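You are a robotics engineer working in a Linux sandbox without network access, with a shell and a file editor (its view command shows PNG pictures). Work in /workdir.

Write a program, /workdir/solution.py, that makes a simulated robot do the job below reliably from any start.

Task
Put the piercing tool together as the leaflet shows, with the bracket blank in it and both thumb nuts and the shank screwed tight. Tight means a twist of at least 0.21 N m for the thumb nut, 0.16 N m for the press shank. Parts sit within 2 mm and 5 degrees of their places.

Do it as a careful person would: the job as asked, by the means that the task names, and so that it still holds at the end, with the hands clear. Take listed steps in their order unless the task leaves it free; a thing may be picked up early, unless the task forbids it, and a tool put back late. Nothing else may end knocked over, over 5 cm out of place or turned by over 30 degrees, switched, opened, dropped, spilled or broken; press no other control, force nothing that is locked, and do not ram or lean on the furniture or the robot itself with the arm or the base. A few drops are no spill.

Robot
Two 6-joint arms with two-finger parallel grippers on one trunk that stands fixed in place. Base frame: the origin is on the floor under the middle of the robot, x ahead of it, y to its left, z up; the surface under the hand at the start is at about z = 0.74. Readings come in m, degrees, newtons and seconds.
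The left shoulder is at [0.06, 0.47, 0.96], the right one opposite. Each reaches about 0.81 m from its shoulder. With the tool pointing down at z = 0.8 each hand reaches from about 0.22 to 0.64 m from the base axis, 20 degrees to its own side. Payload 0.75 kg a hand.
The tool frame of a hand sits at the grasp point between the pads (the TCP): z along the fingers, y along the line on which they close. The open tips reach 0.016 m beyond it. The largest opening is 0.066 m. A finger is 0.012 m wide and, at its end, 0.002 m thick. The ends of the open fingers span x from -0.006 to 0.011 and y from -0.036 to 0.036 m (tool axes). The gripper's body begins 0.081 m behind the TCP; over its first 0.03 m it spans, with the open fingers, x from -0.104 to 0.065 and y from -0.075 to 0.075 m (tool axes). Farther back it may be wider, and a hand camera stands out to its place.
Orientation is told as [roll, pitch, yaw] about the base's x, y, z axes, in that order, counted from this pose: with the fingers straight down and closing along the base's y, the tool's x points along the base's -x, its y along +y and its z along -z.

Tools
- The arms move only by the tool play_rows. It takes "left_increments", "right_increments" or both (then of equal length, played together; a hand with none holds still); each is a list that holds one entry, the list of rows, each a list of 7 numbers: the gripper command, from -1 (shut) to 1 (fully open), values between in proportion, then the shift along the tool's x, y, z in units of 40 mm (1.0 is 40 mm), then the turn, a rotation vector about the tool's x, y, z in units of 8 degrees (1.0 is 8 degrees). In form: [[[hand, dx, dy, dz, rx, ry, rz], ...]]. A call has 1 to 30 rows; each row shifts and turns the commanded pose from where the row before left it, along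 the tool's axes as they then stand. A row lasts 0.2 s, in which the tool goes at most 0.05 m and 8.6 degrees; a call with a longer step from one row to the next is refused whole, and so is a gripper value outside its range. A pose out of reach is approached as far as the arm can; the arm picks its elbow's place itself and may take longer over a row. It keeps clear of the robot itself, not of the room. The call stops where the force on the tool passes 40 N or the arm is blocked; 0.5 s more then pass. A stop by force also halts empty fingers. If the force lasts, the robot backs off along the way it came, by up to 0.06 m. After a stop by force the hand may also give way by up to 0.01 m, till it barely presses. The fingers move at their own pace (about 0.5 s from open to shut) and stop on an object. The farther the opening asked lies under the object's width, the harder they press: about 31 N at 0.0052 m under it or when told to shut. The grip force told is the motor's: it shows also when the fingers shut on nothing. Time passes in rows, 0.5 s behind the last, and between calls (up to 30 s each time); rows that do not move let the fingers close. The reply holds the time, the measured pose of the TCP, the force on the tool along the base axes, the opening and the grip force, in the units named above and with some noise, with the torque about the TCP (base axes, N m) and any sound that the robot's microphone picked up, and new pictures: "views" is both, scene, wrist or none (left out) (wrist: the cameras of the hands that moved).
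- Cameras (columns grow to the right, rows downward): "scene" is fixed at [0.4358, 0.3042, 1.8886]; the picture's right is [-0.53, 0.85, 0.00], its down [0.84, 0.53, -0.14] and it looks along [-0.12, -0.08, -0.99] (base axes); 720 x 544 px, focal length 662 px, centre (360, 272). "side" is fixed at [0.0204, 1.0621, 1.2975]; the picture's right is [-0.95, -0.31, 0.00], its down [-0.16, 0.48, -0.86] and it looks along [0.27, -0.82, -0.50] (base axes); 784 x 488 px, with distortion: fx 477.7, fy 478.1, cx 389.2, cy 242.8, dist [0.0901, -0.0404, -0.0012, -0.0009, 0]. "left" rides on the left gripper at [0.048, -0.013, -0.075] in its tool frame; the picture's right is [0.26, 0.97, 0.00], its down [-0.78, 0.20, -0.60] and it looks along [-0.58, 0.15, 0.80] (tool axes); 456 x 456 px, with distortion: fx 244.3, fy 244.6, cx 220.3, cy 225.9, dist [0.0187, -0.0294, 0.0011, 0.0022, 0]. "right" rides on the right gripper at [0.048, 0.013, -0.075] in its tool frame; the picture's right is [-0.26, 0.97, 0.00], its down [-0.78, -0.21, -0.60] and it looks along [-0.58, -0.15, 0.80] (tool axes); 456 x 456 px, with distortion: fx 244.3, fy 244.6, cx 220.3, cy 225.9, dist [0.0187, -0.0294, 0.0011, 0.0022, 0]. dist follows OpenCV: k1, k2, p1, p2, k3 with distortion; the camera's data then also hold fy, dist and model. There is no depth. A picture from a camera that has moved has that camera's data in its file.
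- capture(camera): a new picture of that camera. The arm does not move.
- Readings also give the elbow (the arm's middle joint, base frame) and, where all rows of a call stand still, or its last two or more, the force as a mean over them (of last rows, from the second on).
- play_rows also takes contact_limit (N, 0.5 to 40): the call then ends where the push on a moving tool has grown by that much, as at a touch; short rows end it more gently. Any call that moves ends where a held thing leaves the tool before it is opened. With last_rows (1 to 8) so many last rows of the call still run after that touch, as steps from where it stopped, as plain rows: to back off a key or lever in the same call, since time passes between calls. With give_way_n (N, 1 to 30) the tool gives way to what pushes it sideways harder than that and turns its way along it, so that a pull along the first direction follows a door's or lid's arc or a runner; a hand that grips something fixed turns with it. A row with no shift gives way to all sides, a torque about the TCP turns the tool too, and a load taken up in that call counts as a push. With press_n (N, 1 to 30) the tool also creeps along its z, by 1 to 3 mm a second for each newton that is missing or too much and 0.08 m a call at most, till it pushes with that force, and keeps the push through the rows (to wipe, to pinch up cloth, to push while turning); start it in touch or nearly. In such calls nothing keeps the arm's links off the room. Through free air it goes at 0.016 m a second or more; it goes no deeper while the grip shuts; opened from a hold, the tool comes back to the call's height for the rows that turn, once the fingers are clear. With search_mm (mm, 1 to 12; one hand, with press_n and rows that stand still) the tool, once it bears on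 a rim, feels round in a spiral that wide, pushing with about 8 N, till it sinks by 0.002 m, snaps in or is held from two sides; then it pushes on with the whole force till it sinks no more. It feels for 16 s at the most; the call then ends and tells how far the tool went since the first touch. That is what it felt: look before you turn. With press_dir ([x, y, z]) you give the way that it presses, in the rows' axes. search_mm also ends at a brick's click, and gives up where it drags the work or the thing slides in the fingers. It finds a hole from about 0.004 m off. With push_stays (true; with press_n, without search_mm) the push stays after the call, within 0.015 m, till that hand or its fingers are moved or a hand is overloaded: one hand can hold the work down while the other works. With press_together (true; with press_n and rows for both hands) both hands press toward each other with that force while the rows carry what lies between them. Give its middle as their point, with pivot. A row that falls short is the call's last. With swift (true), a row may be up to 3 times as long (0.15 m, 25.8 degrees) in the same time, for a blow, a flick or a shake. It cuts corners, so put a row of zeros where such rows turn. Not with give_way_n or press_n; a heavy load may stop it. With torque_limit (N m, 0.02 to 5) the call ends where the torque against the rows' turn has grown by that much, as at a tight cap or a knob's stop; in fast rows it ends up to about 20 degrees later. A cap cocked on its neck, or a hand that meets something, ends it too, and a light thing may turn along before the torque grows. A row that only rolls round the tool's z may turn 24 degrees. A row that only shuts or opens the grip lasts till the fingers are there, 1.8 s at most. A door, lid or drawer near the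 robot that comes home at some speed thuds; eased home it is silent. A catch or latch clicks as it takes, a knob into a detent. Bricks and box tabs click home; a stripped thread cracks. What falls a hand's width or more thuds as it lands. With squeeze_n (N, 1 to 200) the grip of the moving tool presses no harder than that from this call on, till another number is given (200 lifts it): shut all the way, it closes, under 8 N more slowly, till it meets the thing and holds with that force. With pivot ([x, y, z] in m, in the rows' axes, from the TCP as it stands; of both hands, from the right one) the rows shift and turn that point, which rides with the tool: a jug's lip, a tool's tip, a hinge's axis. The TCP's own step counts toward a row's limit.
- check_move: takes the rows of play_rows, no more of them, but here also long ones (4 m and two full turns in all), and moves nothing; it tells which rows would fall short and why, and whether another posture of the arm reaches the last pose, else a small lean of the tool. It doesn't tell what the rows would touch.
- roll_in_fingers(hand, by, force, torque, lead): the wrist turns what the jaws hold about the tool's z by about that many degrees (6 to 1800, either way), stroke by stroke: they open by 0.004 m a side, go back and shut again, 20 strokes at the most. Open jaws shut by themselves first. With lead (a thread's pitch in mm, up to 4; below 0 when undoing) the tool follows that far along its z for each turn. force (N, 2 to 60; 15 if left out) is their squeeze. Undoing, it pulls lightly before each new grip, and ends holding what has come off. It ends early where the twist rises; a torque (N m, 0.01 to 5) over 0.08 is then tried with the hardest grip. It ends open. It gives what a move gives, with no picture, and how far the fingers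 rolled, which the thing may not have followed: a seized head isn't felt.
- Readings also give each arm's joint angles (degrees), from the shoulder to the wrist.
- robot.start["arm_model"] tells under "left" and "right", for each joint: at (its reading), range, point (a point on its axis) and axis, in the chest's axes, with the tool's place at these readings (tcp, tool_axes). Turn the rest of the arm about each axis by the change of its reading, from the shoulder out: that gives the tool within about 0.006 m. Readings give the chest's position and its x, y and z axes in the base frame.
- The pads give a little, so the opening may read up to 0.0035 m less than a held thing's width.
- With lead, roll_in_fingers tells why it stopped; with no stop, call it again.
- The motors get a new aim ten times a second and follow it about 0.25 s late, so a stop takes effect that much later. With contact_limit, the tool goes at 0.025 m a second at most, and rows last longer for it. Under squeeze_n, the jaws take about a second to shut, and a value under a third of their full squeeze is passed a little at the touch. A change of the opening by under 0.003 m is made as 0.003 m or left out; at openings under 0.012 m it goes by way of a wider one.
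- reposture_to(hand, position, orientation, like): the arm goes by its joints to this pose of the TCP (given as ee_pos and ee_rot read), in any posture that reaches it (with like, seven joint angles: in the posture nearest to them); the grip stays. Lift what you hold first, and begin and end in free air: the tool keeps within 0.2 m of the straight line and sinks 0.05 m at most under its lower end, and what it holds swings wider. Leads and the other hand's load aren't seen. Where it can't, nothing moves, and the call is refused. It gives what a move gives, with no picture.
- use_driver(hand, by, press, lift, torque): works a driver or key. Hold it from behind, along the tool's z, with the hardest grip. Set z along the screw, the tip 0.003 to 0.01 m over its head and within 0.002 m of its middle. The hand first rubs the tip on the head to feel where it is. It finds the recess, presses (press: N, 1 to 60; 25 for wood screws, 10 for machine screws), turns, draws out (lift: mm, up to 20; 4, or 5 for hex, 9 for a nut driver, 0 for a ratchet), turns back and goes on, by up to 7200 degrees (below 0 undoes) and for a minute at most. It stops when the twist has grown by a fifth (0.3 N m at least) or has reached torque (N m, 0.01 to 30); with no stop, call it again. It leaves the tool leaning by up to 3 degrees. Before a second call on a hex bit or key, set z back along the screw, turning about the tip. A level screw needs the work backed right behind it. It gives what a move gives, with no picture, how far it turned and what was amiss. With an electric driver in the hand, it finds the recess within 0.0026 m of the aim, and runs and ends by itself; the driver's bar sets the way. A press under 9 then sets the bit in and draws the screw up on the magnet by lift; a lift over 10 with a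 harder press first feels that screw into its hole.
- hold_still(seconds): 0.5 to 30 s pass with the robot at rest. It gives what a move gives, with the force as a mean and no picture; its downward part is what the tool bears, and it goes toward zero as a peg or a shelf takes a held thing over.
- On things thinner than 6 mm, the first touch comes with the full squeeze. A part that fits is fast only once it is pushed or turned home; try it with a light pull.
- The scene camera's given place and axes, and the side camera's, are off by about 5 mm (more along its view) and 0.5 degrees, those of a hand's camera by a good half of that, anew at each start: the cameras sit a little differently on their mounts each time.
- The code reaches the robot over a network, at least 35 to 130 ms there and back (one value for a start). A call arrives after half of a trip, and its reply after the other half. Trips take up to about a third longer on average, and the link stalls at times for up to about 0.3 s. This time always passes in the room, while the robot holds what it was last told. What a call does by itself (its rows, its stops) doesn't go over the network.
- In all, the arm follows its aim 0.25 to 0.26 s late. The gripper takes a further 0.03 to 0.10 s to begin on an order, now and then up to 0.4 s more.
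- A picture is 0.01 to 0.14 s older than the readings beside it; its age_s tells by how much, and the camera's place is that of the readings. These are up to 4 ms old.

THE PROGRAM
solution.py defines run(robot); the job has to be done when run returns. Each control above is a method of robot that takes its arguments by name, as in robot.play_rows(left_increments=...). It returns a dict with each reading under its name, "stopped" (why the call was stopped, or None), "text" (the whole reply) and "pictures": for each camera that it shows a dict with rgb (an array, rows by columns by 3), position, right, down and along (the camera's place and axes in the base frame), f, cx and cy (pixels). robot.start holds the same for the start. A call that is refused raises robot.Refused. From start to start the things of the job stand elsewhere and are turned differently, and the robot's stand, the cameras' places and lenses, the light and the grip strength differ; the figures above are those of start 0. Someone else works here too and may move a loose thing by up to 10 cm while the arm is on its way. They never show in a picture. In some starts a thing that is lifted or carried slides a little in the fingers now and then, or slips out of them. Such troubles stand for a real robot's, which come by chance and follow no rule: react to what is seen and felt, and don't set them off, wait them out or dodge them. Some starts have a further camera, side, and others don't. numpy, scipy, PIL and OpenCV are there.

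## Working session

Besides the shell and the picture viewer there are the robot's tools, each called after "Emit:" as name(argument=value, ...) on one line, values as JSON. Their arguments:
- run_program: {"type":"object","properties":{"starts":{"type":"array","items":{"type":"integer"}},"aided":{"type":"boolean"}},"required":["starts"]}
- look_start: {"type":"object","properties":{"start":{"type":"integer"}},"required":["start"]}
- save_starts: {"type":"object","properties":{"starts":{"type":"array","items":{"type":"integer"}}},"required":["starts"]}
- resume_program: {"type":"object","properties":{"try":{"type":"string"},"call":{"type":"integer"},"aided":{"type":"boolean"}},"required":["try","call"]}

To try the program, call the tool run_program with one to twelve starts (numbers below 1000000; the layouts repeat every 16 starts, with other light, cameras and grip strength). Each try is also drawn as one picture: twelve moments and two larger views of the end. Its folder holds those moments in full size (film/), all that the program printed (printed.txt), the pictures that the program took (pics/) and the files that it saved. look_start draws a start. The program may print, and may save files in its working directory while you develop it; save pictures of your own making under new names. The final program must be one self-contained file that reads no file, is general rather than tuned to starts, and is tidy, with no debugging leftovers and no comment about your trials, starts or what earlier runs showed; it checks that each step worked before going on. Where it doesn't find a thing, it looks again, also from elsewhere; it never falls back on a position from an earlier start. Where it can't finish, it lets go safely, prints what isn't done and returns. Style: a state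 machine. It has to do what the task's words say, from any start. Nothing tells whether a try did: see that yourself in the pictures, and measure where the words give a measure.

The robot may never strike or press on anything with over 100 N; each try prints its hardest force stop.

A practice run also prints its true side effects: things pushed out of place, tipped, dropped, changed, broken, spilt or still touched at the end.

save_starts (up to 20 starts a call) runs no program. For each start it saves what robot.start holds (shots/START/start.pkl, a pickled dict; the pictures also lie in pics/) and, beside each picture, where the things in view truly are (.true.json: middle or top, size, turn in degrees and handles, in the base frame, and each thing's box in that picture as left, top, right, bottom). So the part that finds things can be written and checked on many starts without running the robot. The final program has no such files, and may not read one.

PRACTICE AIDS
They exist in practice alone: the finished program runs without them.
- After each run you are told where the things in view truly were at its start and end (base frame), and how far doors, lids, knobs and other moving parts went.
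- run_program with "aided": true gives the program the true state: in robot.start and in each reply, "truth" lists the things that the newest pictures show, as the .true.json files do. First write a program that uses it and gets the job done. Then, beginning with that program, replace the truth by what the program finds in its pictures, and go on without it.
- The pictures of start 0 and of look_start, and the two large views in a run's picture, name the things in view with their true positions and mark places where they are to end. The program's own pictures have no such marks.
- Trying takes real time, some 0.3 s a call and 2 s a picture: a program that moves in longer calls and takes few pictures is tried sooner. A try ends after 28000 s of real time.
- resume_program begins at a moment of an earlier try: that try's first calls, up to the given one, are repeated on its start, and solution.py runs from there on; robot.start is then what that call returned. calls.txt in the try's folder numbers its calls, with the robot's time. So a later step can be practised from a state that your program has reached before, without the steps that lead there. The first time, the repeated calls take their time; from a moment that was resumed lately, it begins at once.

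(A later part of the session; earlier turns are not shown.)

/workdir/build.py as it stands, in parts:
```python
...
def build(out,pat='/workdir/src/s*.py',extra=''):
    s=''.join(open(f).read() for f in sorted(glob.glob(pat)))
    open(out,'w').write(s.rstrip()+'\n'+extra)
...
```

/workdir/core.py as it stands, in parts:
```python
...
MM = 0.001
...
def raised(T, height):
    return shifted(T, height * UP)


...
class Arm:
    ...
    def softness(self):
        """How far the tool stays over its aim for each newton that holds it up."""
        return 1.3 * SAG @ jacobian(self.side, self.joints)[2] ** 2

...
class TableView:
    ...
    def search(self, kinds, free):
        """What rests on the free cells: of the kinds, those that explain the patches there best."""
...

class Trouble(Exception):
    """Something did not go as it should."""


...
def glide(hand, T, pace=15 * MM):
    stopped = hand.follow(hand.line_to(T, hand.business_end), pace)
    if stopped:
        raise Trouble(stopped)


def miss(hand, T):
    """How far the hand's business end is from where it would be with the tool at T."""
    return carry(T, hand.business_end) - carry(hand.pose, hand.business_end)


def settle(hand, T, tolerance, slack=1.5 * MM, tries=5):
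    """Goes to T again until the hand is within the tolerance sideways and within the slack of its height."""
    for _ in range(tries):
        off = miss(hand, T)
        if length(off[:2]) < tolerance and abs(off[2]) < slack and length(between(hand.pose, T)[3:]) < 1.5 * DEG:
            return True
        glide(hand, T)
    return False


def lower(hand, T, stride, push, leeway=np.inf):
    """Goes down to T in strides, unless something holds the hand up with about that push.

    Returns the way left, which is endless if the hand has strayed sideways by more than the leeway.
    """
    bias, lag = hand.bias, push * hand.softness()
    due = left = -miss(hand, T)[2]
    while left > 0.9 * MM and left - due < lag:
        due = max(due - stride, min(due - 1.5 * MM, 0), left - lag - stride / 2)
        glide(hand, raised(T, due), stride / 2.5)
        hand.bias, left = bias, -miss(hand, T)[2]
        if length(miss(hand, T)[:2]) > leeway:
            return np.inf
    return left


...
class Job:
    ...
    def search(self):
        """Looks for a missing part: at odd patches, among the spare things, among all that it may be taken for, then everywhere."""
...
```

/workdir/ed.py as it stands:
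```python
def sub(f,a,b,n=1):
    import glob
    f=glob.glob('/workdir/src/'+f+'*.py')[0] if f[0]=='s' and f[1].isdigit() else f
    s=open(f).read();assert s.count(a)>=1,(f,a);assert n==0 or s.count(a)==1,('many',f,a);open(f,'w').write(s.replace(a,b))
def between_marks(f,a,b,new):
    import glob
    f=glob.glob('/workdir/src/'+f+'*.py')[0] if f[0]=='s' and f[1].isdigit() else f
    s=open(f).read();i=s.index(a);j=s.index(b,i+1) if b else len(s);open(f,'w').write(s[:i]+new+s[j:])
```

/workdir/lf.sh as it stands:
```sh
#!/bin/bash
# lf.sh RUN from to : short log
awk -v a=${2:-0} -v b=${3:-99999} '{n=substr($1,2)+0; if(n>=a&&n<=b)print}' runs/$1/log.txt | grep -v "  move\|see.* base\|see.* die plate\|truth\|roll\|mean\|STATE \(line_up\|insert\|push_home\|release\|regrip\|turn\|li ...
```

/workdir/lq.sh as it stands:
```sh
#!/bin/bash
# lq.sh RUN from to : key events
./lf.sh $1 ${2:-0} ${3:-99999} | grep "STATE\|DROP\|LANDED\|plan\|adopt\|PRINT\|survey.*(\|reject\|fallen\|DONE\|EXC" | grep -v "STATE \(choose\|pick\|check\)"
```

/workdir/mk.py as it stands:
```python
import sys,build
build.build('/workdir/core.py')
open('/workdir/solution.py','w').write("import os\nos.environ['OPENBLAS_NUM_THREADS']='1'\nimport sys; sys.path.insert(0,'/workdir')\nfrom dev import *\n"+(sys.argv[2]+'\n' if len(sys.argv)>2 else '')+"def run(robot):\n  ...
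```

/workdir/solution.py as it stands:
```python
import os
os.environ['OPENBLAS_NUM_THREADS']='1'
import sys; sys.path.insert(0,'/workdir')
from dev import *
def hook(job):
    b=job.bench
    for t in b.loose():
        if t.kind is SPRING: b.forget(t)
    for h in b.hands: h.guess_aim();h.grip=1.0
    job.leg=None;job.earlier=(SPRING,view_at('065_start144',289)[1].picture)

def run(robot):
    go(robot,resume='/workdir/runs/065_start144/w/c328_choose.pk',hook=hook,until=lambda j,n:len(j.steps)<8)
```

View /workdir/v/a1.png

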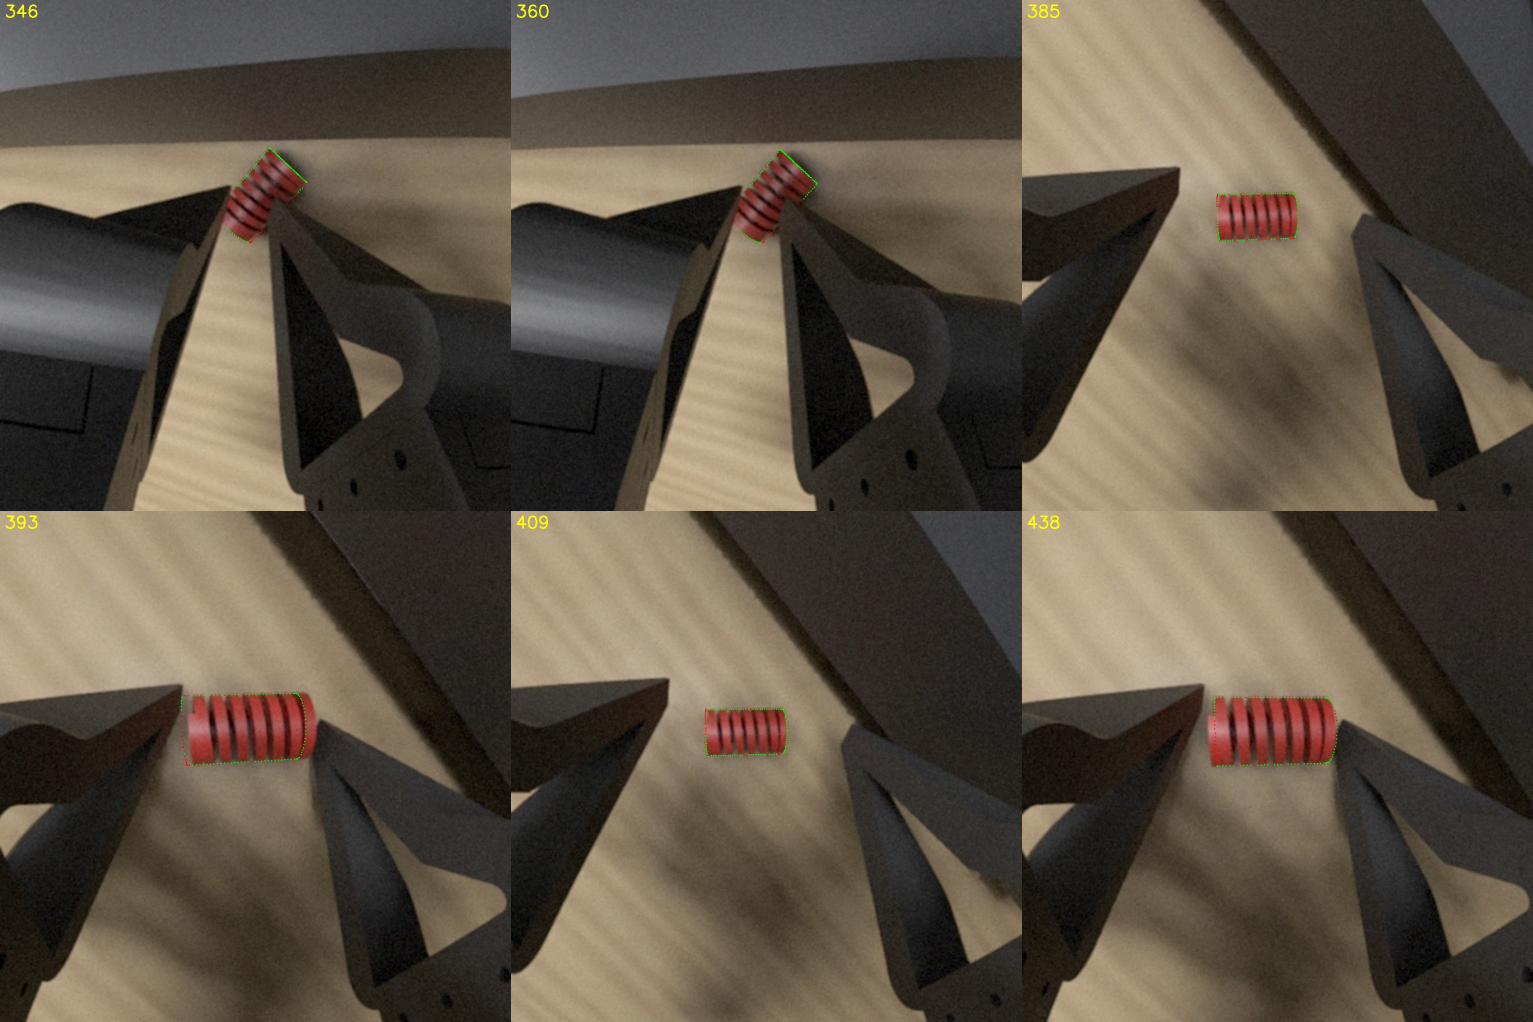

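```bash
cd /workdir; python - <<'E'
import glob,re,numpy as np,collections
D=collections.defaultdict(list)
for f in sorted(glob.glob('runs/05[14]_*/log.txt')):
    st=''
    for l in open(f):
        if ' STATE ' in l: st=l.split('STATE ')[1].split()[0]
        m=re.search(r'move . (\S+) off \[(.*?)\] F \[(.*?)\]',l)
        if m and st in('pick','take','line_up','regrip','return_to_screw','take_back','slide'):
            D[st].append((float(m.group(3).split()[2]),float(m.group(2).split()[2]),f.split('/')[1]+l.split()[0]))
for k,v in D.items():
    a=np.array([x[0] for x in v]);print(k,len(a),np.percentile(a,[50,95,99,99.8]).round(1),a.max(),'>10:',(a>10).sum(),'>14:',(a>14).sum(),[(x[2],x[0],x[1]) for x in sorted(v,reverse=True)[:3]])
E
grep -n "def twist" -B1 -A5 src/s45_arm.py; grep -n "settle(" src/*.py
```

```text
pick 1057 [1.  2.1 2.4 2.7] 4.4 >10: 0 >14: 0 [('054_start120[569', 4.4, 3.4), ('051_start108[501', 2.7, 0.5), ('051_start98[2056', 2.7, -0.2)]
take 1451 [ 1.2  2.9  8.9 11.7] 17.8 >10: 11 >14: 1 [('054_start126[519', 17.8, 4.4), ('051_start98[165', 12.5, 10.9), ('054_start126[524', 12.2, 1.5)]
line_up 2217 [-0.9  1.4  4.3  6.4] 10.2 >10: 1 >14: 0 [('054_start114[702', 10.2, -4.0), ('054_start114[736', 6.9, -5.2), ('051_start98[919', 6.7, 24.8)]
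regrip 1502 [-0.2  1.8  3.9  4.4] 5.7 >10: 0 >14: 0 [('051_start98[1870', 5.7, -0.1), ('051_start102[790', 5.1, -0.0), ('054_start120[1123', 4.9, -0.1)]
take_back 26 [ 1.2  7.1  9.6 10.2] 10.3 >10: 1 >14: 0 [('051_start98[99', 10.3, 12.3), ('051_start98[98', 7.7, 9.2), ('051_start98[97', 5.3, 4.4)]
return_to_screw 24 [0.8 2.2 2.4 2.4] 2.4 >10: 0 >14: 0 [('051_start97[1184', 2.4, 1.1), ('051_start99[1192', 2.2, -0.8), ('051_start97[1186', 2.1, 0.5)]
slide 52 [ 1.2  8.5 13.  14.9] 15.4 >10: 2 >14: 1 [('054_start124[228', 15.4, 2.0), ('054_start124[229', 10.6, 1.0), ('054_start124[227', 10.0, 0.6)]
121-    @property
122:    def twist(self):
123-        """The torque (N m) with which the wrist turns clockwise, as seen along the fingers."""
124-        return -tool_at(self.side, self.joints)[:3, 2] @ self.reply[self.side + "_ft_torque"]
125-
126-    @property
127-    def empty(self):
src/s35_fit.py:54:    def settle(self, expected, root, reaches):
src/s35_fit.py:89:        return outline.settle(expected, root, reaches) if outline.in_view else None
src/s70_moves.py:82:def settle(hand, T, tolerance, slack=1.5 * MM, tries=5):
src/s80_job.py:259:        if not settle(hand, above, 2 * MM) and miss(hand, above)[2] < -2.5 * MM:
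src/s80_job.py:266:            settle(hand, raised(self.leg.tool, -0.5 * MM), 1.2 * MM, 1.2 * MM)
src/s80_job.py:291:        settle(hand, raised(leg.tool, 5 * MM), 0.8 * MM, 2 * MM)
src/s80_job.py:422:            settle(hand, goal, 0.5 * MM, 2 * MM)
src/s80_job.py:540:            settle(hand, goal, (1.2 if self.stiff_strokes else 1.8) * MM, 2.2 * MM, 8)
src/s80_job.py:558:        settle(hand, tool(30 * MM if step.torque else 14 * MM), 1.5 * MM, 3 * MM)
```

```bash
cd /workdir; python - <<'E'
from ed import *
sub('s45','''    @property
    def empty(self):''','''    @property
    def support(self):
        """The force (N) with which the tool is held up."""
        return self.reply[self.side + "_contact_force"][2]

    @property
    def empty(self):''')
sub('s70','''    """Goes to T again until the hand is within the tolerance sideways and within the slack of its height."""
    for _ in range(tries):''','''    """Goes to T again until the hand is within the tolerance sideways and within the slack of its height, or bears on something."""
    bias = hand.bias
    for _ in range(tries):''')
sub('s70','''        glide(hand, T)
    return False
''','''        glide(hand, T)
        if hand.support > BEARING and miss(hand, T)[2] < -1 * MM:
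            hand.bias = bias
            glide(hand, raised(hand.pose, 0.5 * MM))
            break
    return False
''')
sub('s70',"bias, lag = hand.bias, push * hand.softness()","bias, lag = hand.bias, max(push * hand.softness(), LEAST_LAG)")
sub('s70','''class Trouble(Exception):''','''BEARING, LEAST_LAG = 12.0, 1.6 * MM  # more force (N) and more lag than the joints' friction accounts for


class Trouble(Exception):''')
E
python mk.py "resume='/workdir/runs/065_start144/w/c328_choose.pk',hook=hook,until=lambda j,n:len(j.steps)<8" "def hook(job):
    b=job.bench
    for t in b.loose():
        if t.kind is SPRING: b.forget(t)
    for h in b.hands: h.guess_aim();h.grip=1.0
    job.leg=None;job.earlier=(SPRING,view_at('065_start144',289)[1].picture)
"
```

```text
(no output)
```

Emit:
resume_program(try="064_start144", call=361)

```text
start 144: the program ran to its end; ended at 787 s after 111 calls; force stops 0; side effects: none; picture: runs/067_start144/film.png
truly, at the start (base frame, m): die plate middle [0.279, 0.358, 0.759], turned -97.0 degrees; bracket blank middle [0.284, 0.63, 0.75], turned 57.0 degrees; punch plate middle [0.507, 0.517, 0.745], turned 135.0 degrees; top plate middle [0.487, -0.025, 0.753], turned 98.0 degrees; die bush middle [0.469, 0.119, 0.747], turned 13.0 degrees; brass spacer middle [0.205, 0.263, 0.75], turned -64.0 degrees; die spring middle [0.226, 0.194, 0.759], turned -12.0 degrees; piercing punch middle [0.392, -0.214, 0.745], turned -134.0 degrees; die bush middle [0.378, 0.321, 0.747], turned 148.0 degrees; brass spacer middle [0.458, 0.28, 0.75], turned 44.0 degrees; die spring middle [0.215, 0.401, 0.759], turned -71.0 degrees; piercing punch middle [0.327, -0.165, 0.745], turned 175.0 degrees; thumb nut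 middle [0.301, -0.044, 0.747], turned 138.0 degrees; thumb nut middle [0.294, -0.249, 0.747], turned -115.0 degrees; press shank middle [0.284, 0.074, 0.753], turned 13.0 degrees; leaflet middle [0.613, 0.202, 0.883], turned -89.0 degrees
truly, at the end (base frame, m): die plate middle [0.385, 0.155, 0.777], turned 90.0 degrees; bracket blank middle [0.385, 0.154, 0.782], turned -90.0 degrees; punch plate middle [0.507, 0.517, 0.745], turned 135.0 degrees; top plate middle [0.487, -0.025, 0.753], turned 98.0 degrees; die bush middle [0.385, 0.113, 0.765], turned -138.0 degrees; brass spacer middle [0.385, 0.239, 0.768], turned -21.0 degrees; die spring middle [0.386, 0.071, 0.797], turned 156.0 degrees; piercing punch middle [0.392, -0.214, 0.745], turned -134.0 degrees; die bush middle [0.385, 0.196, 0.765], turned -76.0 degrees; brass spacer middle [0.385, 0.071, 0.768], turned -21.0 degrees; die spring middle [0.386, 0.239, 0.797], turned 173.0 degrees; piercing punch middle [0.327, -0.165, 0.745], turned 175.0 degrees; thumb nut middle [0.301, -0.044, 0.747], turned 138.0 degrees; thumb nut middle [0.294, -0.249, 0.747], turned -115.0 degrees; press shank middle [0.284, 0.074, 0.753], turned 13.0 degrees; leaflet middle [0.613, 0.202, 0.883], turned -89.0 degrees
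end choose punch plate calls 439 t 787 cpu 22
```

```bash
cd /workdir; R=$(ls runs | tail -1); ./lq.sh $R | head -60; grep " move " runs/$R/log.txt | python -c "
import sys,re
v=[(float(re.search(r'F \[(.*?)\]',l).group(1).split()[2]),l.split()[0]) for l in sys.stdin];print(sorted(v)[-6:])"
```

```text
[331] fallen331 die spring 112 0.4s [-258.1 -180.7 21.3]t15 [-258.1 -182.7 21.3]t15 [-258.1 -180.7 21.3]t15
[331] STATE look_closely die spring on the left
[338] adopt [-263.4 -186.8 11. ]t90 odds 1.15 [57.7 68.5 60.6]
[341] plan die spring~90 z11(196,421,141) None
[341] plan die spring~90 z11(196,421,141) left OTHER SKEW lean -111 cost 113.2 stop None
[345] STATE slide die spring on the left
[355] survey355 0.5s + die spring/(223,419,143) - 
[358] fallen358 die spring 112 0.4s [-260.3 -162.1 22.2]t30 [-261.8 -159.8 11.5]t90 [-261.8 -159.8 11.5]t90
[358] STATE look_closely die spring on the left
[365] adopt [-261.7 -159.3 10.8]t90 odds 1.15 [60.1 76.8 73.6]
[368] plan die spring~90 z11(224,419,142) left OTHER SKEW lean -90 cost 22.7 stop (1, array([435., 460., 105.]))
[383] STATE set_down die spring on the left
[396] plan die spring/(434,460,105) left lean 38 cost 5.9 stop None
[439] DONE die spring on the left tries 3 misses 0 strokes 0 [1.3 0.3 0. ] tilt 0.1
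[(7.4, '[433'), (10.1, '[350'), (12.1, '[352'), (14.0, '[434'), (16.1, '[379'), (23.2, '[351')]
```

```bash
cd /workdir; cp -r src src_bak_068; python -c "import build;build.build('/workdir/solution.py')"; python -m py_compile solution.py && wc -l solution.py; grep -n "pickle\|truth\|/workdir\|import os\|import sys" solution.py | head; awk 'length>150' solution.py | wc -l
```

```text
2955 solution.py
2
```

Emit:
run_program(starts=[152,153,155,156,157,158,159,160,161,162,163,164])

```text
start 152: the program ran to its end; ended at 1879 s after 1342 calls; force stops 0; side effects: none; picture: runs/068_start152/film.png
truly, at the start (base frame, m): die plate middle [0.289, 0.289, 0.759], turned 82.0 degrees; bracket blank middle [0.366, 0.445, 0.75], turned 168.0 degrees; punch plate middle [0.514, 0.378, 0.745], turned -75.0 degrees; top plate middle [0.617, -0.261, 0.753], turned 31.0 degrees; die bush middle [0.527, 0.248, 0.747], turned -102.0 degrees; brass spacer middle [0.259, 0.147, 0.75], turned -173.0 degrees; die spring middle [0.247, 0.454, 0.759], turned -144.0 degrees; piercing punch middle [0.49, 0.056, 0.745], turned 162.0 degrees; die bush middle [0.546, 0.023, 0.747], turned 97.0 degrees; brass spacer middle [0.375, 0.279, 0.75], turned -105.0 degrees; die spring middle [0.624, 0.444, 0.759], turned 118.0 degrees; piercing punch middle [0.293, 0.077, 0.745], turned -57.0 degrees; thumb nut middle [0.545, 0.15, 0.747], turned 170.0 degrees; thumb nut middle [0.416, -0.356, 0.747], turned -58.0 degrees; press shank middle [0.412, -0.255, 0.753], turned -47.0 degrees; leaflet middle [0.665, 0.129, 0.883], turned -92.0 degrees
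truly, at the end (base frame, m): die plate middle [0.435, 0.104, 0.777], turned -90.0 degrees; bracket blank middle [0.435, 0.104, 0.782], turned -90.0 degrees; punch plate middle [0.435, 0.104, 0.821], turned 90.0 degrees; top plate middle [0.435, 0.106, 0.839], turned -90.0 degrees; die bush middle [0.435, 0.064, 0.765], turned 95.0 degrees; brass spacer middle [0.435, 0.189, 0.768], turned 36.0 degrees; die spring middle [0.436, 0.189, 0.797], turned 35.0 degrees; die bush middle [0.435, 0.146, 0.765], turned 143.0 degrees; brass spacer middle [0.435, 0.021, 0.768], turned 112.0 degrees; die spring middle [0.435, 0.02, 0.797], turned -153.0 degrees; piercing punch middle [0.435, 0.063, 0.812], turned 81.0 degrees; thumb nut middle [0.435, 0.021, 0.848], turned -15.0 degrees; thumb nut middle [0.435, 0.189, 0.848], turned -81.0 degrees; press shank middle [0.435, 0.106, 0.863], turned 7.0 degrees
Trouble: the piercing punch cannot be brought to its seat as it is held
The piercing tool is together, with the nuts and the shank tight.

start 153: the program ran to its end; ended at 2003 s after 1350 calls; force stops 0; side effects: none; picture: runs/068_start153/film.png
truly, at the start (base frame, m): die plate middle [0.267, -0.016, 0.759], turned -94.0 degrees; bracket blank middle [0.375, 0.532, 0.75], turned -13.0 degrees; punch plate middle [0.457, 0.372, 0.745], turned -163.0 degrees; top plate middle [0.497, -0.042, 0.753], turned -103.0 degrees; die bush middle [0.387, -0.04, 0.747], turned -1.0 degrees; brass spacer middle [0.344, -0.057, 0.75], turned 93.0 degrees; die spring middle [0.424, 0.282, 0.759], turned 134.0 degrees; piercing punch middle [0.587, -0.169, 0.745], turned -74.0 degrees; die bush middle [0.463, 0.459, 0.747], turned -76.0 degrees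; brass spacer middle [0.301, 0.23, 0.75], turned 16.0 degrees; die spring middle [0.509, 0.258, 0.759], turned 116.0 degrees; piercing punch middle [0.323, 0.126, 0.745], turned -166.0 degrees; thumb nut middle [0.438, -0.21, 0.747], turned -170.0 degrees; thumb nut middle [0.332, -0.187, 0.747], turned -101.0 degrees; press shank middle [0.685, -0.217, 0.753], turned -66.0 degrees; leaflet middle [0.664, 0.105, 0.883], turned -90.0 degrees
truly, at the end (base frame, m): die plate middle [0.435, 0.105, 0.777], turned -90.0 degrees; bracket blank middle [0.435, 0.106, 0.782], turned -90.0 degrees; punch plate middle [0.436, 0.104, 0.821], turned -90.0 degrees; top plate middle [0.435, 0.104, 0.839], turned -90.0 degrees; die bush middle [0.436, 0.146, 0.765], turned -81.0 degrees; brass spacer middle [0.435, 0.021, 0.768], turned -174.0 degrees; die spring middle [0.436, 0.189, 0.797], turned 72.0 degrees; piercing punch middle [0.435, 0.145, 0.812], turned 111.0 degrees; die bush middle [0.435, 0.064, 0.765], turned -168.0 degrees; brass spacer middle [0.435, 0.189, 0.768], turned -114.0 degrees; die spring middle [0.435, 0.021, 0.797], turned -125.0 degrees; piercing punch middle [0.435, 0.064, 0.812], turned 81.0 degrees; thumb nut middle [0.435, 0.189, 0.848], turned 133.0 degrees; thumb nut middle [0.435, 0.021, 0.848], turned -69.0 degrees; press shank middle [0.435, 0.104, 0.863], turned 62.0 degrees
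The piercing tool is together, with the nuts and the shank tight.

start 155: the program ran to its end; ended at 1787 s after 1305 calls; force stops 0; side effects: none; picture: runs/068_start155/film.png
truly, at the start (base frame, m): die plate middle [0.354, 0.383, 0.759], turned 85.0 degrees; bracket blank middle [0.346, 0.558, 0.75], turned 20.0 degrees; punch plate middle [0.559, 0.385, 0.745], turned 62.0 degrees; top plate middle [0.638, -0.258, 0.753], turned 128.0 degrees; die bush middle [0.435, 0.301, 0.747], turned -76.0 degrees; brass spacer middle [0.609, 0.073, 0.75], turned -166.0 degrees; die spring middle [0.301, 0.1, 0.759], turned 126.0 degrees; piercing punch middle [0.367, 0.099, 0.745], turned 134.0 degrees; die bush middle [0.605, 0.128, 0.747], turned 6.0 degrees; brass spacer middle [0.324, 0.185, 0.75], turned -12.0 degrees; die spring middle [0.427, 0.432, 0.759], turned 114.0 degrees; piercing punch middle [0.409, 0.023, 0.745], turned -156.0 degrees; thumb nut middle [0.379, 0.278, 0.747], turned 33.0 degrees; thumb nut middle [0.403, -0.041, 0.747], turned -172.0 degrees; press shank middle [0.346, -0.044, 0.753], turned 104.0 degrees
truly, at the end (base frame, m): die plate middle [0.486, 0.154, 0.777], turned -90.0 degrees; bracket blank middle [0.485, 0.155, 0.782], turned -90.0 degrees; punch plate middle [0.485, 0.154, 0.821], turned 90.0 degrees; top plate middle [0.485, 0.155, 0.839], turned -90.0 degrees; die bush middle [0.486, 0.113, 0.765], turned 118.0 degrees; brass spacer middle [0.486, 0.238, 0.768], turned 114.0 degrees; die spring middle [0.485, 0.238, 0.797], turned 125.0 degrees; piercing punch middle [0.485, 0.196, 0.812], turned 96.0 degrees; die bush middle [0.486, 0.196, 0.765], turned 113.0 degrees; brass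 spacer middle [0.485, 0.07, 0.768], turned 121.0 degrees; die spring middle [0.486, 0.071, 0.797], turned -142.0 degrees; piercing punch middle [0.486, 0.113, 0.812], turned 97.0 degrees; thumb nut middle [0.485, 0.071, 0.848], turned 105.0 degrees; thumb nut middle [0.485, 0.239, 0.848], turned 6.0 degrees; press shank middle [0.485, 0.155, 0.863], turned 154.0 degrees
The piercing tool is together, with the nuts and the shank tight.

start 156: the program ran to its end; ended at 2376 s after 1559 calls; force stops 0; side effects: none; picture: runs/068_start156/film.png
truly, at the start (base frame, m): die plate middle [0.249, 0.217, 0.759], turned -47.0 degrees; bracket blank middle [0.247, 0.405, 0.75], turned 86.0 degrees; punch plate middle [0.546, 0.506, 0.745], turned 91.0 degrees; top plate middle [0.566, -0.219, 0.753], turned 40.0 degrees; die bush middle [0.311, 0.389, 0.747], turned -44.0 degrees; brass spacer middle [0.444, 0.56, 0.75], turned 101.0 degrees; die spring middle [0.459, 0.427, 0.759], turned 16.0 degrees; piercing punch middle [0.276, -0.125, 0.745], turned -115.0 degrees; die bush middle [0.214, 0.601, 0.747], turned 149.0 degrees; brass spacer middle [0.394, 0.406, 0.75], turned -11.0 degrees; die spring middle [0.362, 0.333, 0.759], turned 165.0 degrees; piercing punch middle [0.416, -0.055, 0.745], turned 159.0 degrees; thumb nut middle [0.425, -0.237, 0.747], turned 107.0 degrees; thumb nut middle [0.317, -0.052, 0.747], turned 27.0 degrees; press shank middle [0.306, -0.183, 0.753], turned 77.0 degrees; leaflet middle [0.586, 0.119, 0.883], turned -80.0 degrees
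truly, at the end (base frame, m): die plate middle [0.385, 0.155, 0.777], turned 90.0 degrees; bracket blank middle [0.386, 0.155, 0.782], turned -90.0 degrees; punch plate middle [0.384, 0.154, 0.821], turned -90.0 degrees; top plate middle [0.385, 0.154, 0.839], turned -90.0 degrees; die bush middle [0.385, 0.113, 0.765], turned -118.0 degrees; brass spacer middle [0.385, 0.071, 0.768], turned -78.0 degrees; die spring middle [0.385, 0.071, 0.797], turned 68.0 degrees; piercing punch middle [0.384, 0.113, 0.812], turned 106.0 degrees; die bush middle [0.385, 0.196, 0.765], turned 62.0 degrees; brass spacer middle [0.385, 0.239, 0.768], turned -175.0 degrees; die spring middle [0.385, 0.239, 0.797], turned 21.0 degrees; thumb nut middle [0.385, 0.239, 0.848], turned 116.0 degrees; thumb nut middle [0.385, 0.071, 0.848], turned -61.0 degrees; press shank middle [0.385, 0.154, 0.863], turned -27.0 degrees
Trouble: the piercing punch is not seen in the fingers
The piercing tool is together, with the nuts and the shank tight.

start 157: the program ran to its end; ended at 1758 s after 1335 calls; force stops 0; side effects: none; picture: runs/068_start157/film.png
truly, at the start (base frame, m): die plate middle [0.262, 0.121, 0.759], turned 100.0 degrees; bracket blank middle [0.252, 0.488, 0.75], turned -98.0 degrees; punch plate middle [0.49, 0.32, 0.745], turned -89.0 degrees; top plate middle [0.496, -0.344, 0.753], turned 91.0 degrees; die bush middle [0.298, 0.322, 0.747], turned 89.0 degrees; brass spacer middle [0.394, 0.304, 0.75], turned -100.0 degrees; die spring middle [0.431, 0.243, 0.759], turned 9.0 degrees; piercing punch middle [0.479, -0.143, 0.745], turned -169.0 degrees; die bush middle [0.22, 0.252, 0.747], turned -112.0 degrees; brass spacer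 middle [0.468, 0.061, 0.75], turned -70.0 degrees; die spring middle [0.341, 0.215, 0.759], turned -8.0 degrees; piercing punch middle [0.326, -0.316, 0.745], turned 23.0 degrees; thumb nut middle [0.29, -0.106, 0.747], turned -50.0 degrees; thumb nut middle [0.323, -0.253, 0.747], turned -176.0 degrees; press shank middle [0.482, -0.048, 0.753], turned 124.0 degrees; leaflet middle [0.616, 0.053, 0.883], turned -89.0 degrees
truly, at the end (base frame, m): die plate middle [0.386, 0.055, 0.777], turned -90.0 degrees; bracket blank middle [0.386, 0.055, 0.782], turned -90.0 degrees; punch plate middle [0.386, 0.054, 0.821], turned -90.0 degrees; top plate middle [0.385, 0.056, 0.839], turned -90.0 degrees; die bush middle [0.386, 0.013, 0.765], turned 29.0 degrees; brass spacer middle [0.385, -0.029, 0.768], turned 6.0 degrees; die spring middle [0.385, -0.029, 0.797], turned -48.0 degrees; piercing punch middle [0.385, 0.096, 0.812], turned 113.0 degrees; die bush middle [0.386, 0.096, 0.765], turned 154.0 degrees; brass spacer middle [0.386, 0.139, 0.768], turned 67.0 degrees; die spring middle [0.386, 0.139, 0.797], turned -82.0 degrees; piercing punch middle [0.386, 0.013, 0.812], turned 90.0 degrees; thumb nut middle [0.385, -0.029, 0.848], turned -9.0 degrees; thumb nut middle [0.385, 0.139, 0.848], turned 127.0 degrees; press shank middle [0.385, 0.056, 0.863], turned -140.0 degrees
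The piercing tool is together, with the nuts and the shank tight.

start 158: the program ran to its end; ended at 2024 s after 1370 calls; force stops 0; side effects: none; picture: runs/068_start158/film.png
truly, at the start (base frame, m): die plate middle [0.29, 0.267, 0.759], turned -67.0 degrees; bracket blank middle [0.302, 0.414, 0.75], turned -30.0 degrees; punch plate middle [0.541, 0.346, 0.745], turned 78.0 degrees; top plate middle [0.62, -0.348, 0.753], turned 70.0 degrees; die bush middle [0.51, -0.026, 0.747], turned -164.0 degrees; brass spacer middle [0.518, 0.092, 0.75], turned -130.0 degrees; die spring middle [0.408, 0.166, 0.759], turned -165.0 degrees; piercing punch middle [0.474, -0.357, 0.745], turned -103.0 degrees; die bush middle [0.265, -0.011, 0.747], turned 38.0 degrees; brass spacer middle [0.45, 0.348, 0.75], turned -51.0 degrees; die spring middle [0.624, 0.269, 0.759], turned -129.0 degrees; piercing punch middle [0.338, -0.011, 0.745], turned 150.0 degrees; thumb nut middle [0.519, -0.138, 0.747], turned 17.0 degrees; thumb nut middle [0.321, -0.201, 0.747], turned -164.0 degrees; press shank middle [0.255, -0.132, 0.753], turned -140.0 degrees; leaflet middle [0.666, -0.015, 0.883], turned -92.0 degrees
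truly, at the end (base frame, m): die plate middle [0.436, 0.005, 0.777], turned 90.0 degrees; bracket blank middle [0.436, 0.004, 0.782], turned -90.0 degrees; punch plate middle [0.436, 0.005, 0.821], turned -90.0 degrees; top plate middle [0.435, 0.006, 0.839], turned 90.0 degrees; die bush middle [0.436, 0.045, 0.765], turned -151.0 degrees; brass spacer middle [0.435, -0.079, 0.768], turned -54.0 degrees; die spring middle [0.436, 0.089, 0.797], turned -46.0 degrees; piercing punch middle [0.435, -0.037, 0.812], turned 82.0 degrees; die bush middle [0.436, -0.036, 0.765], turned -51.0 degrees; brass spacer middle [0.436, 0.089, 0.768], turned 128.0 degrees; die spring middle [0.436, -0.079, 0.797], turned -67.0 degrees; piercing punch middle [0.435, 0.046, 0.812], turned 81.0 degrees; thumb nut middle [0.435, -0.079, 0.848], turned -51.0 degrees; thumb nut middle [0.435, 0.089, 0.848], turned 167.0 degrees; press shank middle [0.435, 0.006, 0.863], turned 30.0 degrees
The piercing tool is together, with the nuts and the shank tight.

start 159: the program ran to its end; ended at 3762 s after 2756 calls; force stops 0; side effects: none; picture: runs/068_start159/film.png
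truly, at the start (base frame, m): die plate middle [0.445, 0.282, 0.759], turned -14.0 degrees; bracket blank middle [0.314, 0.532, 0.75], turned -51.0 degrees; punch plate middle [0.529, 0.516, 0.745], turned -120.0 degrees; top plate middle [0.501, -0.291, 0.753], turned -124.0 degrees; die bush middle [0.353, 0.111, 0.747], turned 179.0 degrees; brass spacer middle [0.341, 0.317, 0.75], turned -116.0 degrees; die spring middle [0.575, 0.33, 0.759], turned 171.0 degrees; piercing punch middle [0.25, -0.028, 0.745], turned -68.0 degrees; die bush middle [0.364, 0.425, 0.747], turned 49.0 degrees; brass spacer middle [0.341, 0.197, 0.75], turned 128.0 degrees; die spring middle [0.248, 0.11, 0.759], turned 63.0 degrees; piercing punch middle [0.374, -0.226, 0.745], turned 165.0 degrees; thumb nut middle [0.696, -0.215, 0.747], turned 99.0 degrees; thumb nut middle [0.262, -0.242, 0.747], turned -81.0 degrees; press shank middle [0.345, -0.349, 0.753], turned -155.0 degrees; leaflet middle [0.613, 0.046, 0.883], turned -90.0 degrees
truly, at the end (base frame, m): die plate middle [0.436, 0.104, 0.777], turned 90.0 degrees; bracket blank middle [0.436, 0.104, 0.782], turned -90.0 degrees; punch plate middle [0.436, 0.104, 0.821], turned 90.0 degrees; top plate middle [0.435, 0.104, 0.839], turned -90.0 degrees; die bush middle [0.436, 0.063, 0.765], turned 130.0 degrees; brass spacer middle [0.435, 0.188, 0.768], turned -87.0 degrees; die spring middle [0.436, 0.189, 0.797], turned -69.0 degrees; piercing punch middle [0.436, 0.146, 0.812], turned 100.0 degrees; die bush middle [0.436, 0.146, 0.765], turned 153.0 degrees; brass spacer middle [0.435, 0.021, 0.768], turned -98.0 degrees; die spring middle [0.435, 0.021, 0.797], turned -174.0 degrees; piercing punch middle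 [0.435, 0.063, 0.812], turned 99.0 degrees; thumb nut middle [0.435, 0.189, 0.848], turned 13.0 degrees; thumb nut middle [0.435, 0.021, 0.848], turned -109.0 degrees; press shank middle [0.435, 0.104, 0.863], turned 156.0 degrees
Trouble: stopped in row 4 (right hand): the held thing left the tool; the commanded pose is now the measured one
Trouble: stopped in row 4 (right hand): the held thing left the tool; the commanded pose is now the measured one
Trouble: stopped in row 4 (right hand): the held thing left the tool; the commanded pose is now the measured one
Trouble: stopped in row 4 (right hand): the held thing left the tool; the commanded pose is now the measured one
Trouble: stopped in row 4 (right hand): the held thing left the tool; the commanded pose is now the measured one
Trouble: stopped in row 4 (right hand): the held thing left the tool; the commanded pose is now the measured one
Trouble: stopped in row 4 (right hand): the held thing left the tool; the commanded pose is now the measured one
The piercing tool is together, with the nuts and the shank tight.

start 160: the program ran to its end; ended at 1804 s after 1312 calls; force stops 0; side effects: none; picture: runs/068_start160/film.png
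truly, at the start (base frame, m): die plate middle [0.279, 0.358, 0.759], turned -97.0 degrees; bracket blank middle [0.284, 0.63, 0.75], turned 57.0 degrees; punch plate middle [0.507, 0.517, 0.745], turned 135.0 degrees; top plate middle [0.487, -0.025, 0.753], turned 98.0 degrees; die bush middle [0.469, 0.119, 0.747], turned 13.0 degrees; brass spacer middle [0.205, 0.263, 0.75], turned -64.0 degrees; die spring middle [0.226, 0.194, 0.759], turned -12.0 degrees; piercing punch middle [0.392, -0.214, 0.745], turned -134.0 degrees; die bush middle [0.378, 0.321, 0.747], turned 148.0 degrees; brass spacer middle [0.458, 0.28, 0.75], turned 44.0 degrees; die spring middle [0.215, 0.401, 0.759], turned -71.0 degrees; piercing punch middle [0.327, -0.165, 0.745], turned 175.0 degrees; thumb nut middle [0.301, -0.044, 0.747], turned 138.0 degrees; thumb nut middle [0.294, -0.249, 0.747], turned -115.0 degrees; press shank middle [0.284, 0.074, 0.753], turned 13.0 degrees; leaflet middle [0.613, 0.202, 0.883], turned -89.0 degrees
truly, at the end (base frame, m): die plate middle [0.385, 0.154, 0.777], turned 90.0 degrees; bracket blank middle [0.385, 0.155, 0.782], turned -90.0 degrees; punch plate middle [0.385, 0.155, 0.821], turned 90.0 degrees; top plate middle [0.385, 0.154, 0.839], turned 90.0 degrees; die bush middle [0.385, 0.113, 0.765], turned -127.0 degrees; brass spacer middle [0.386, 0.239, 0.768], turned -49.0 degrees; die spring middle [0.385, 0.07, 0.797], turned 167.0 degrees; piercing punch middle [0.385, 0.113, 0.812], turned 126.0 degrees; die bush middle [0.385, 0.195, 0.765], turned -83.0 degrees; brass spacer middle [0.385, 0.07, 0.768], turned -1.0 degrees; die spring middle [0.385, 0.239, 0.797], turned -70.0 degrees; piercing punch middle [0.385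, 0.196, 0.812], turned 111.0 degrees; thumb nut middle [0.385, 0.071, 0.848], turned 152.0 degrees; thumb nut middle [0.385, 0.239, 0.848], turned -166.0 degrees; press shank middle [0.385, 0.154, 0.863], turned 131.0 degrees
Trouble: stopped in row 6 (left hand): the held thing left the tool; the commanded pose is now the measured one
The piercing tool is together, with the nuts and the shank tight.

start 161: the program ran to its end; ended at 1609 s after 1182 calls; force stops 0; side effects: none; picture: runs/068_start161/film.png
truly, at the start (base frame, m): die plate middle [0.242, 0.328, 0.759], turned 105.0 degrees; bracket blank middle [0.329, 0.532, 0.75], turned -178.0 degrees; punch plate middle [0.419, 0.331, 0.745], turned 14.0 degrees; top plate middle [0.486, -0.192, 0.753], turned 74.0 degrees; die bush middle [0.309, 0.42, 0.747], turned -71.0 degrees; brass spacer middle [0.496, 0.05, 0.75], turned 54.0 degrees; die spring middle [0.474, 0.148, 0.759], turned -61.0 degrees; piercing punch middle [0.254, -0.095, 0.745], turned -31.0 degrees; die bush middle [0.472, 0.429, 0.747], turned -152.0 degrees; brass spacer middle [0.277, 0.173, 0.75], turned 153.0 degrees; die spring middle [0.206, 0.114, 0.759], turned 156.0 degrees; piercing punch middle [0.353, -0.292, 0.745], turned -91.0 degrees; thumb nut middle [0.322, 0.021, 0.747], turned 81.0 degrees; thumb nut middle [0.309, -0.06, 0.747], turned -85.0 degrees; press shank middle [0.389, -0.163, 0.753], turned -101.0 degrees; leaflet middle [0.614, 0.139, 0.883], turned -89.0 degrees
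truly, at the end (base frame, m): die plate middle [0.385, 0.155, 0.777], turned -90.0 degrees; bracket blank middle [0.385, 0.154, 0.782], turned -91.0 degrees; punch plate middle [0.386, 0.154, 0.821], turned 90.0 degrees; top plate middle [0.386, 0.156, 0.839], turned 90.0 degrees; die bush middle [0.386, 0.196, 0.765], turned 31.0 degrees; brass spacer middle [0.385, 0.239, 0.768], turned -52.0 degrees; die spring middle [0.385, 0.071, 0.797], turned -70.0 degrees; piercing punch middle [0.385, 0.196, 0.812], turned 115.0 degrees; die bush middle [0.385, 0.114, 0.765], turned 118.0 degrees; brass spacer middle [0.386, 0.071, 0.768], turned 155.0 degrees; die spring middle [0.385, 0.239, 0.797], turned 156.0 degrees; piercing punch middle [0.385, 0.114, 0.812], turned 111.0 degrees; thumb nut middle [0.385, 0.071, 0.848], turned -150.0 degrees; thumb nut middle [0.385, 0.239, 0.848], turned -176.0 degrees; press shank middle [0.386, 0.156, 0.863], turned -130.0 degrees
The piercing tool is together, with the nuts and the shank tight.

start 162: the program ran to its end; ended at 2771 s after 1750 calls; force stops 0; side effects: none; picture: runs/068_start162/film.png
truly, at the start (base frame, m): die plate middle [0.396, 0.257, 0.759], turned -103.0 degrees; bracket blank middle [0.517, 0.356, 0.75], turned -88.0 degrees; punch plate middle [0.704, 0.329, 0.745], turned 135.0 degrees; top plate middle [0.598, -0.355, 0.753], turned -25.0 degrees; die bush middle [0.616, -0.102, 0.747], turned 147.0 degrees; brass spacer middle [0.362, 0.002, 0.75], turned 46.0 degrees; die spring middle [0.525, 0.209, 0.759], turned -124.0 degrees; piercing punch middle [0.412, 0.052, 0.745], turned 74.0 degrees; die bush middle [0.352, 0.078, 0.747], turned -61.0 degrees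; brass spacer middle [0.633, 0.214, 0.75], turned 27.0 degrees; die spring middle [0.618, 0.116, 0.759], turned -122.0 degrees; piercing punch middle [0.392, -0.176, 0.745], turned 103.0 degrees; thumb nut middle [0.444, -0.29, 0.747], turned -12.0 degrees; thumb nut middle [0.45, 0.121, 0.747], turned -177.0 degrees; press shank middle [0.396, -0.093, 0.753], turned 56.0 degrees
truly, at the end (base frame, m): die plate middle [0.535, 0.005, 0.777], turned 90.0 degrees; bracket blank middle [0.535, 0.006, 0.782], turned -90.0 degrees; punch plate middle [0.535, 0.005, 0.821], turned 90.0 degrees; top plate middle [0.536, 0.006, 0.839], turned -90.0 degrees; die bush middle [0.535, 0.047, 0.765], turned -5.0 degrees; brass spacer middle [0.535, -0.078, 0.768], turned -28.0 degrees; die spring middle [0.536, -0.079, 0.797], turned -141.0 degrees; piercing punch middle [0.535, 0.046, 0.812], turned 81.0 degrees; die bush middle [0.535, -0.036, 0.765], turned -62.0 degrees; brass spacer middle [0.536, 0.089, 0.768], turned 87.0 degrees; die spring middle [0.535, 0.09, 0.797], turned -65.0 degrees; piercing punch middle [0.535, -0.037, 0.812], turned 99.0 degrees; thumb nut middle [0.535, -0.079, 0.848], turned -34.0 degrees; thumb nut middle [0.535, 0.089, 0.848], turned 142.0 degrees; press shank middle [0.536, 0.006, 0.862], turned -143.0 degrees
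Trouble: the bracket blank cannot be brought to its seat as it is held
The piercing tool is together, with the nuts and the shank tight.

start 163: the program ran to its end; ended at 2066 s after 1318 calls; force stops 0; side effects: none; picture: runs/068_start163/film.png
truly, at the start (base frame, m): die plate middle [0.301, 0.131, 0.759], turned -122.0 degrees; bracket blank middle [0.371, 0.57, 0.75], turned 103.0 degrees; punch plate middle [0.521, 0.128, 0.745], turned -78.0 degrees; top plate middle [0.487, -0.212, 0.753], turned -94.0 degrees; die bush middle [0.548, 0.343, 0.747], turned -177.0 degrees; brass spacer middle [0.254, 0.277, 0.75], turned 62.0 degrees; die spring middle [0.492, 0.445, 0.759], turned 156.0 degrees; piercing punch middle [0.371, -0.053, 0.745], turned -71.0 degrees; die bush middle [0.326, 0.265, 0.747], turned -112.0 degrees; brass spacer middle [0.447, 0.283, 0.75], turned 70.0 degrees; die spring middle [0.401, 0.288, 0.759], turned -31.0 degrees; piercing punch middle [0.675, -0.181, 0.745], turned 8.0 degrees; thumb nut middle [0.265, -0.035, 0.747], turned 95.0 degrees; thumb nut middle [0.305, -0.171, 0.747], turned -42.0 degrees; press shank middle [0.602, -0.143, 0.753], turned 77.0 degrees; leaflet middle [0.664, 0.135, 0.883], turned -89.0 degrees
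truly, at the end (base frame, m): die plate middle [0.435, 0.105, 0.777], turned -90.0 degrees; bracket blank middle [0.435, 0.105, 0.782], turned -89.0 degrees; punch plate middle [0.435, 0.105, 0.821], turned -90.0 degrees; top plate middle [0.436, 0.106, 0.839], turned -90.0 degrees; die bush middle [0.435, 0.064, 0.765], turned -117.0 degrees; brass spacer middle [0.436, 0.189, 0.768], turned -69.0 degrees; die spring middle [0.436, 0.189, 0.797], turned -23.0 degrees; piercing punch middle [0.435, 0.064, 0.812], turned 129.0 degrees; die bush middle [0.436, 0.146, 0.765], turned 41.0 degrees; brass spacer middle [0.436, 0.021, 0.768], turned -112.0 degrees; die spring middle [0.435, 0.021, 0.797], turned 53.0 degrees; thumb nut middle [0.435, 0.021, 0.848], turned -102.0 degrees; thumb nut middle [0.435, 0.189, 0.848], turned -86.0 degrees; press shank middle [0.436, 0.106, 0.863], turned 102.0 degrees
Trouble: stopped in row 5 (right hand): the held thing left the tool; the commanded pose is now the measured one
The piercing tool is together, with the nuts and the shank tight.

start 164: the program ran to its end; ended at 2038 s after 1439 calls; force stops 0; side effects: none; picture: runs/068_start164/film.png
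truly, at the start (base frame, m): die plate middle [0.368, 0.407, 0.759], turned -60.0 degrees; bracket blank middle [0.43, 0.62, 0.75], turned -165.0 degrees; punch plate middle [0.526, 0.524, 0.745], turned -90.0 degrees; top plate middle [0.582, -0.186, 0.753], turned 45.0 degrees; die bush middle [0.372, 0.192, 0.747], turned -133.0 degrees; brass spacer middle [0.339, 0.112, 0.75], turned -133.0 degrees; die spring middle [0.611, 0.393, 0.759], turned -169.0 degrees; piercing punch middle [0.451, -0.14, 0.745], turned -29.0 degrees; die bush middle [0.413, 0.061, 0.747], turned 177.0 degrees; brass spacer middle [0.389, 0.249, 0.75], turned -92.0 degrees; die spring middle [0.299, 0.552, 0.759], turned 152.0 degrees; piercing punch middle [0.431, -0.016, 0.745], turned -50.0 degrees; thumb nut middle [0.369, -0.01, 0.747], turned 167.0 degrees; thumb nut middle [0.585, 0.098, 0.747], turned -44.0 degrees; press shank middle [0.336, -0.147, 0.753], turned 72.0 degrees; leaflet middle [0.719, 0.311, 0.883], turned -90.0 degrees
truly, at the end (base frame, m): die plate middle [0.485, 0.204, 0.777], turned 90.0 degrees; bracket blank middle [0.485, 0.204, 0.782], turned -91.0 degrees; punch plate middle [0.486, 0.204, 0.821], turned 90.0 degrees; top plate middle [0.485, 0.205, 0.839], turned -90.0 degrees; die bush middle [0.485, 0.246, 0.765], turned -57.0 degrees; brass spacer middle [0.485, 0.12, 0.768], turned -158.0 degrees; die spring middle [0.486, 0.121, 0.797], turned 159.0 degrees; piercing punch middle [0.485, 0.163, 0.812], turned 123.0 degrees; die bush middle [0.485, 0.163, 0.765], turned 85.0 degrees; brass spacer middle [0.486, 0.289, 0.768], turned 7.0 degrees; die spring middle [0.486, 0.288, 0.797], turned 140.0 degrees; piercing punch middle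 [0.485, 0.246, 0.812], turned 95.0 degrees; thumb nut middle [0.485, 0.121, 0.848], turned 166.0 degrees; thumb nut middle [0.485, 0.289, 0.848], turned -65.0 degrees; press shank middle [0.485, 0.205, 0.863], turned -113.0 degrees
Trouble: stopped in row 10 (left hand): the held thing left the tool; the commanded pose is now the measured one
Trouble: stopped in row 7 (left hand): the held thing left the tool; the commanded pose is now the measured one
The piercing tool is together, with the nuts and the shank tight.
```

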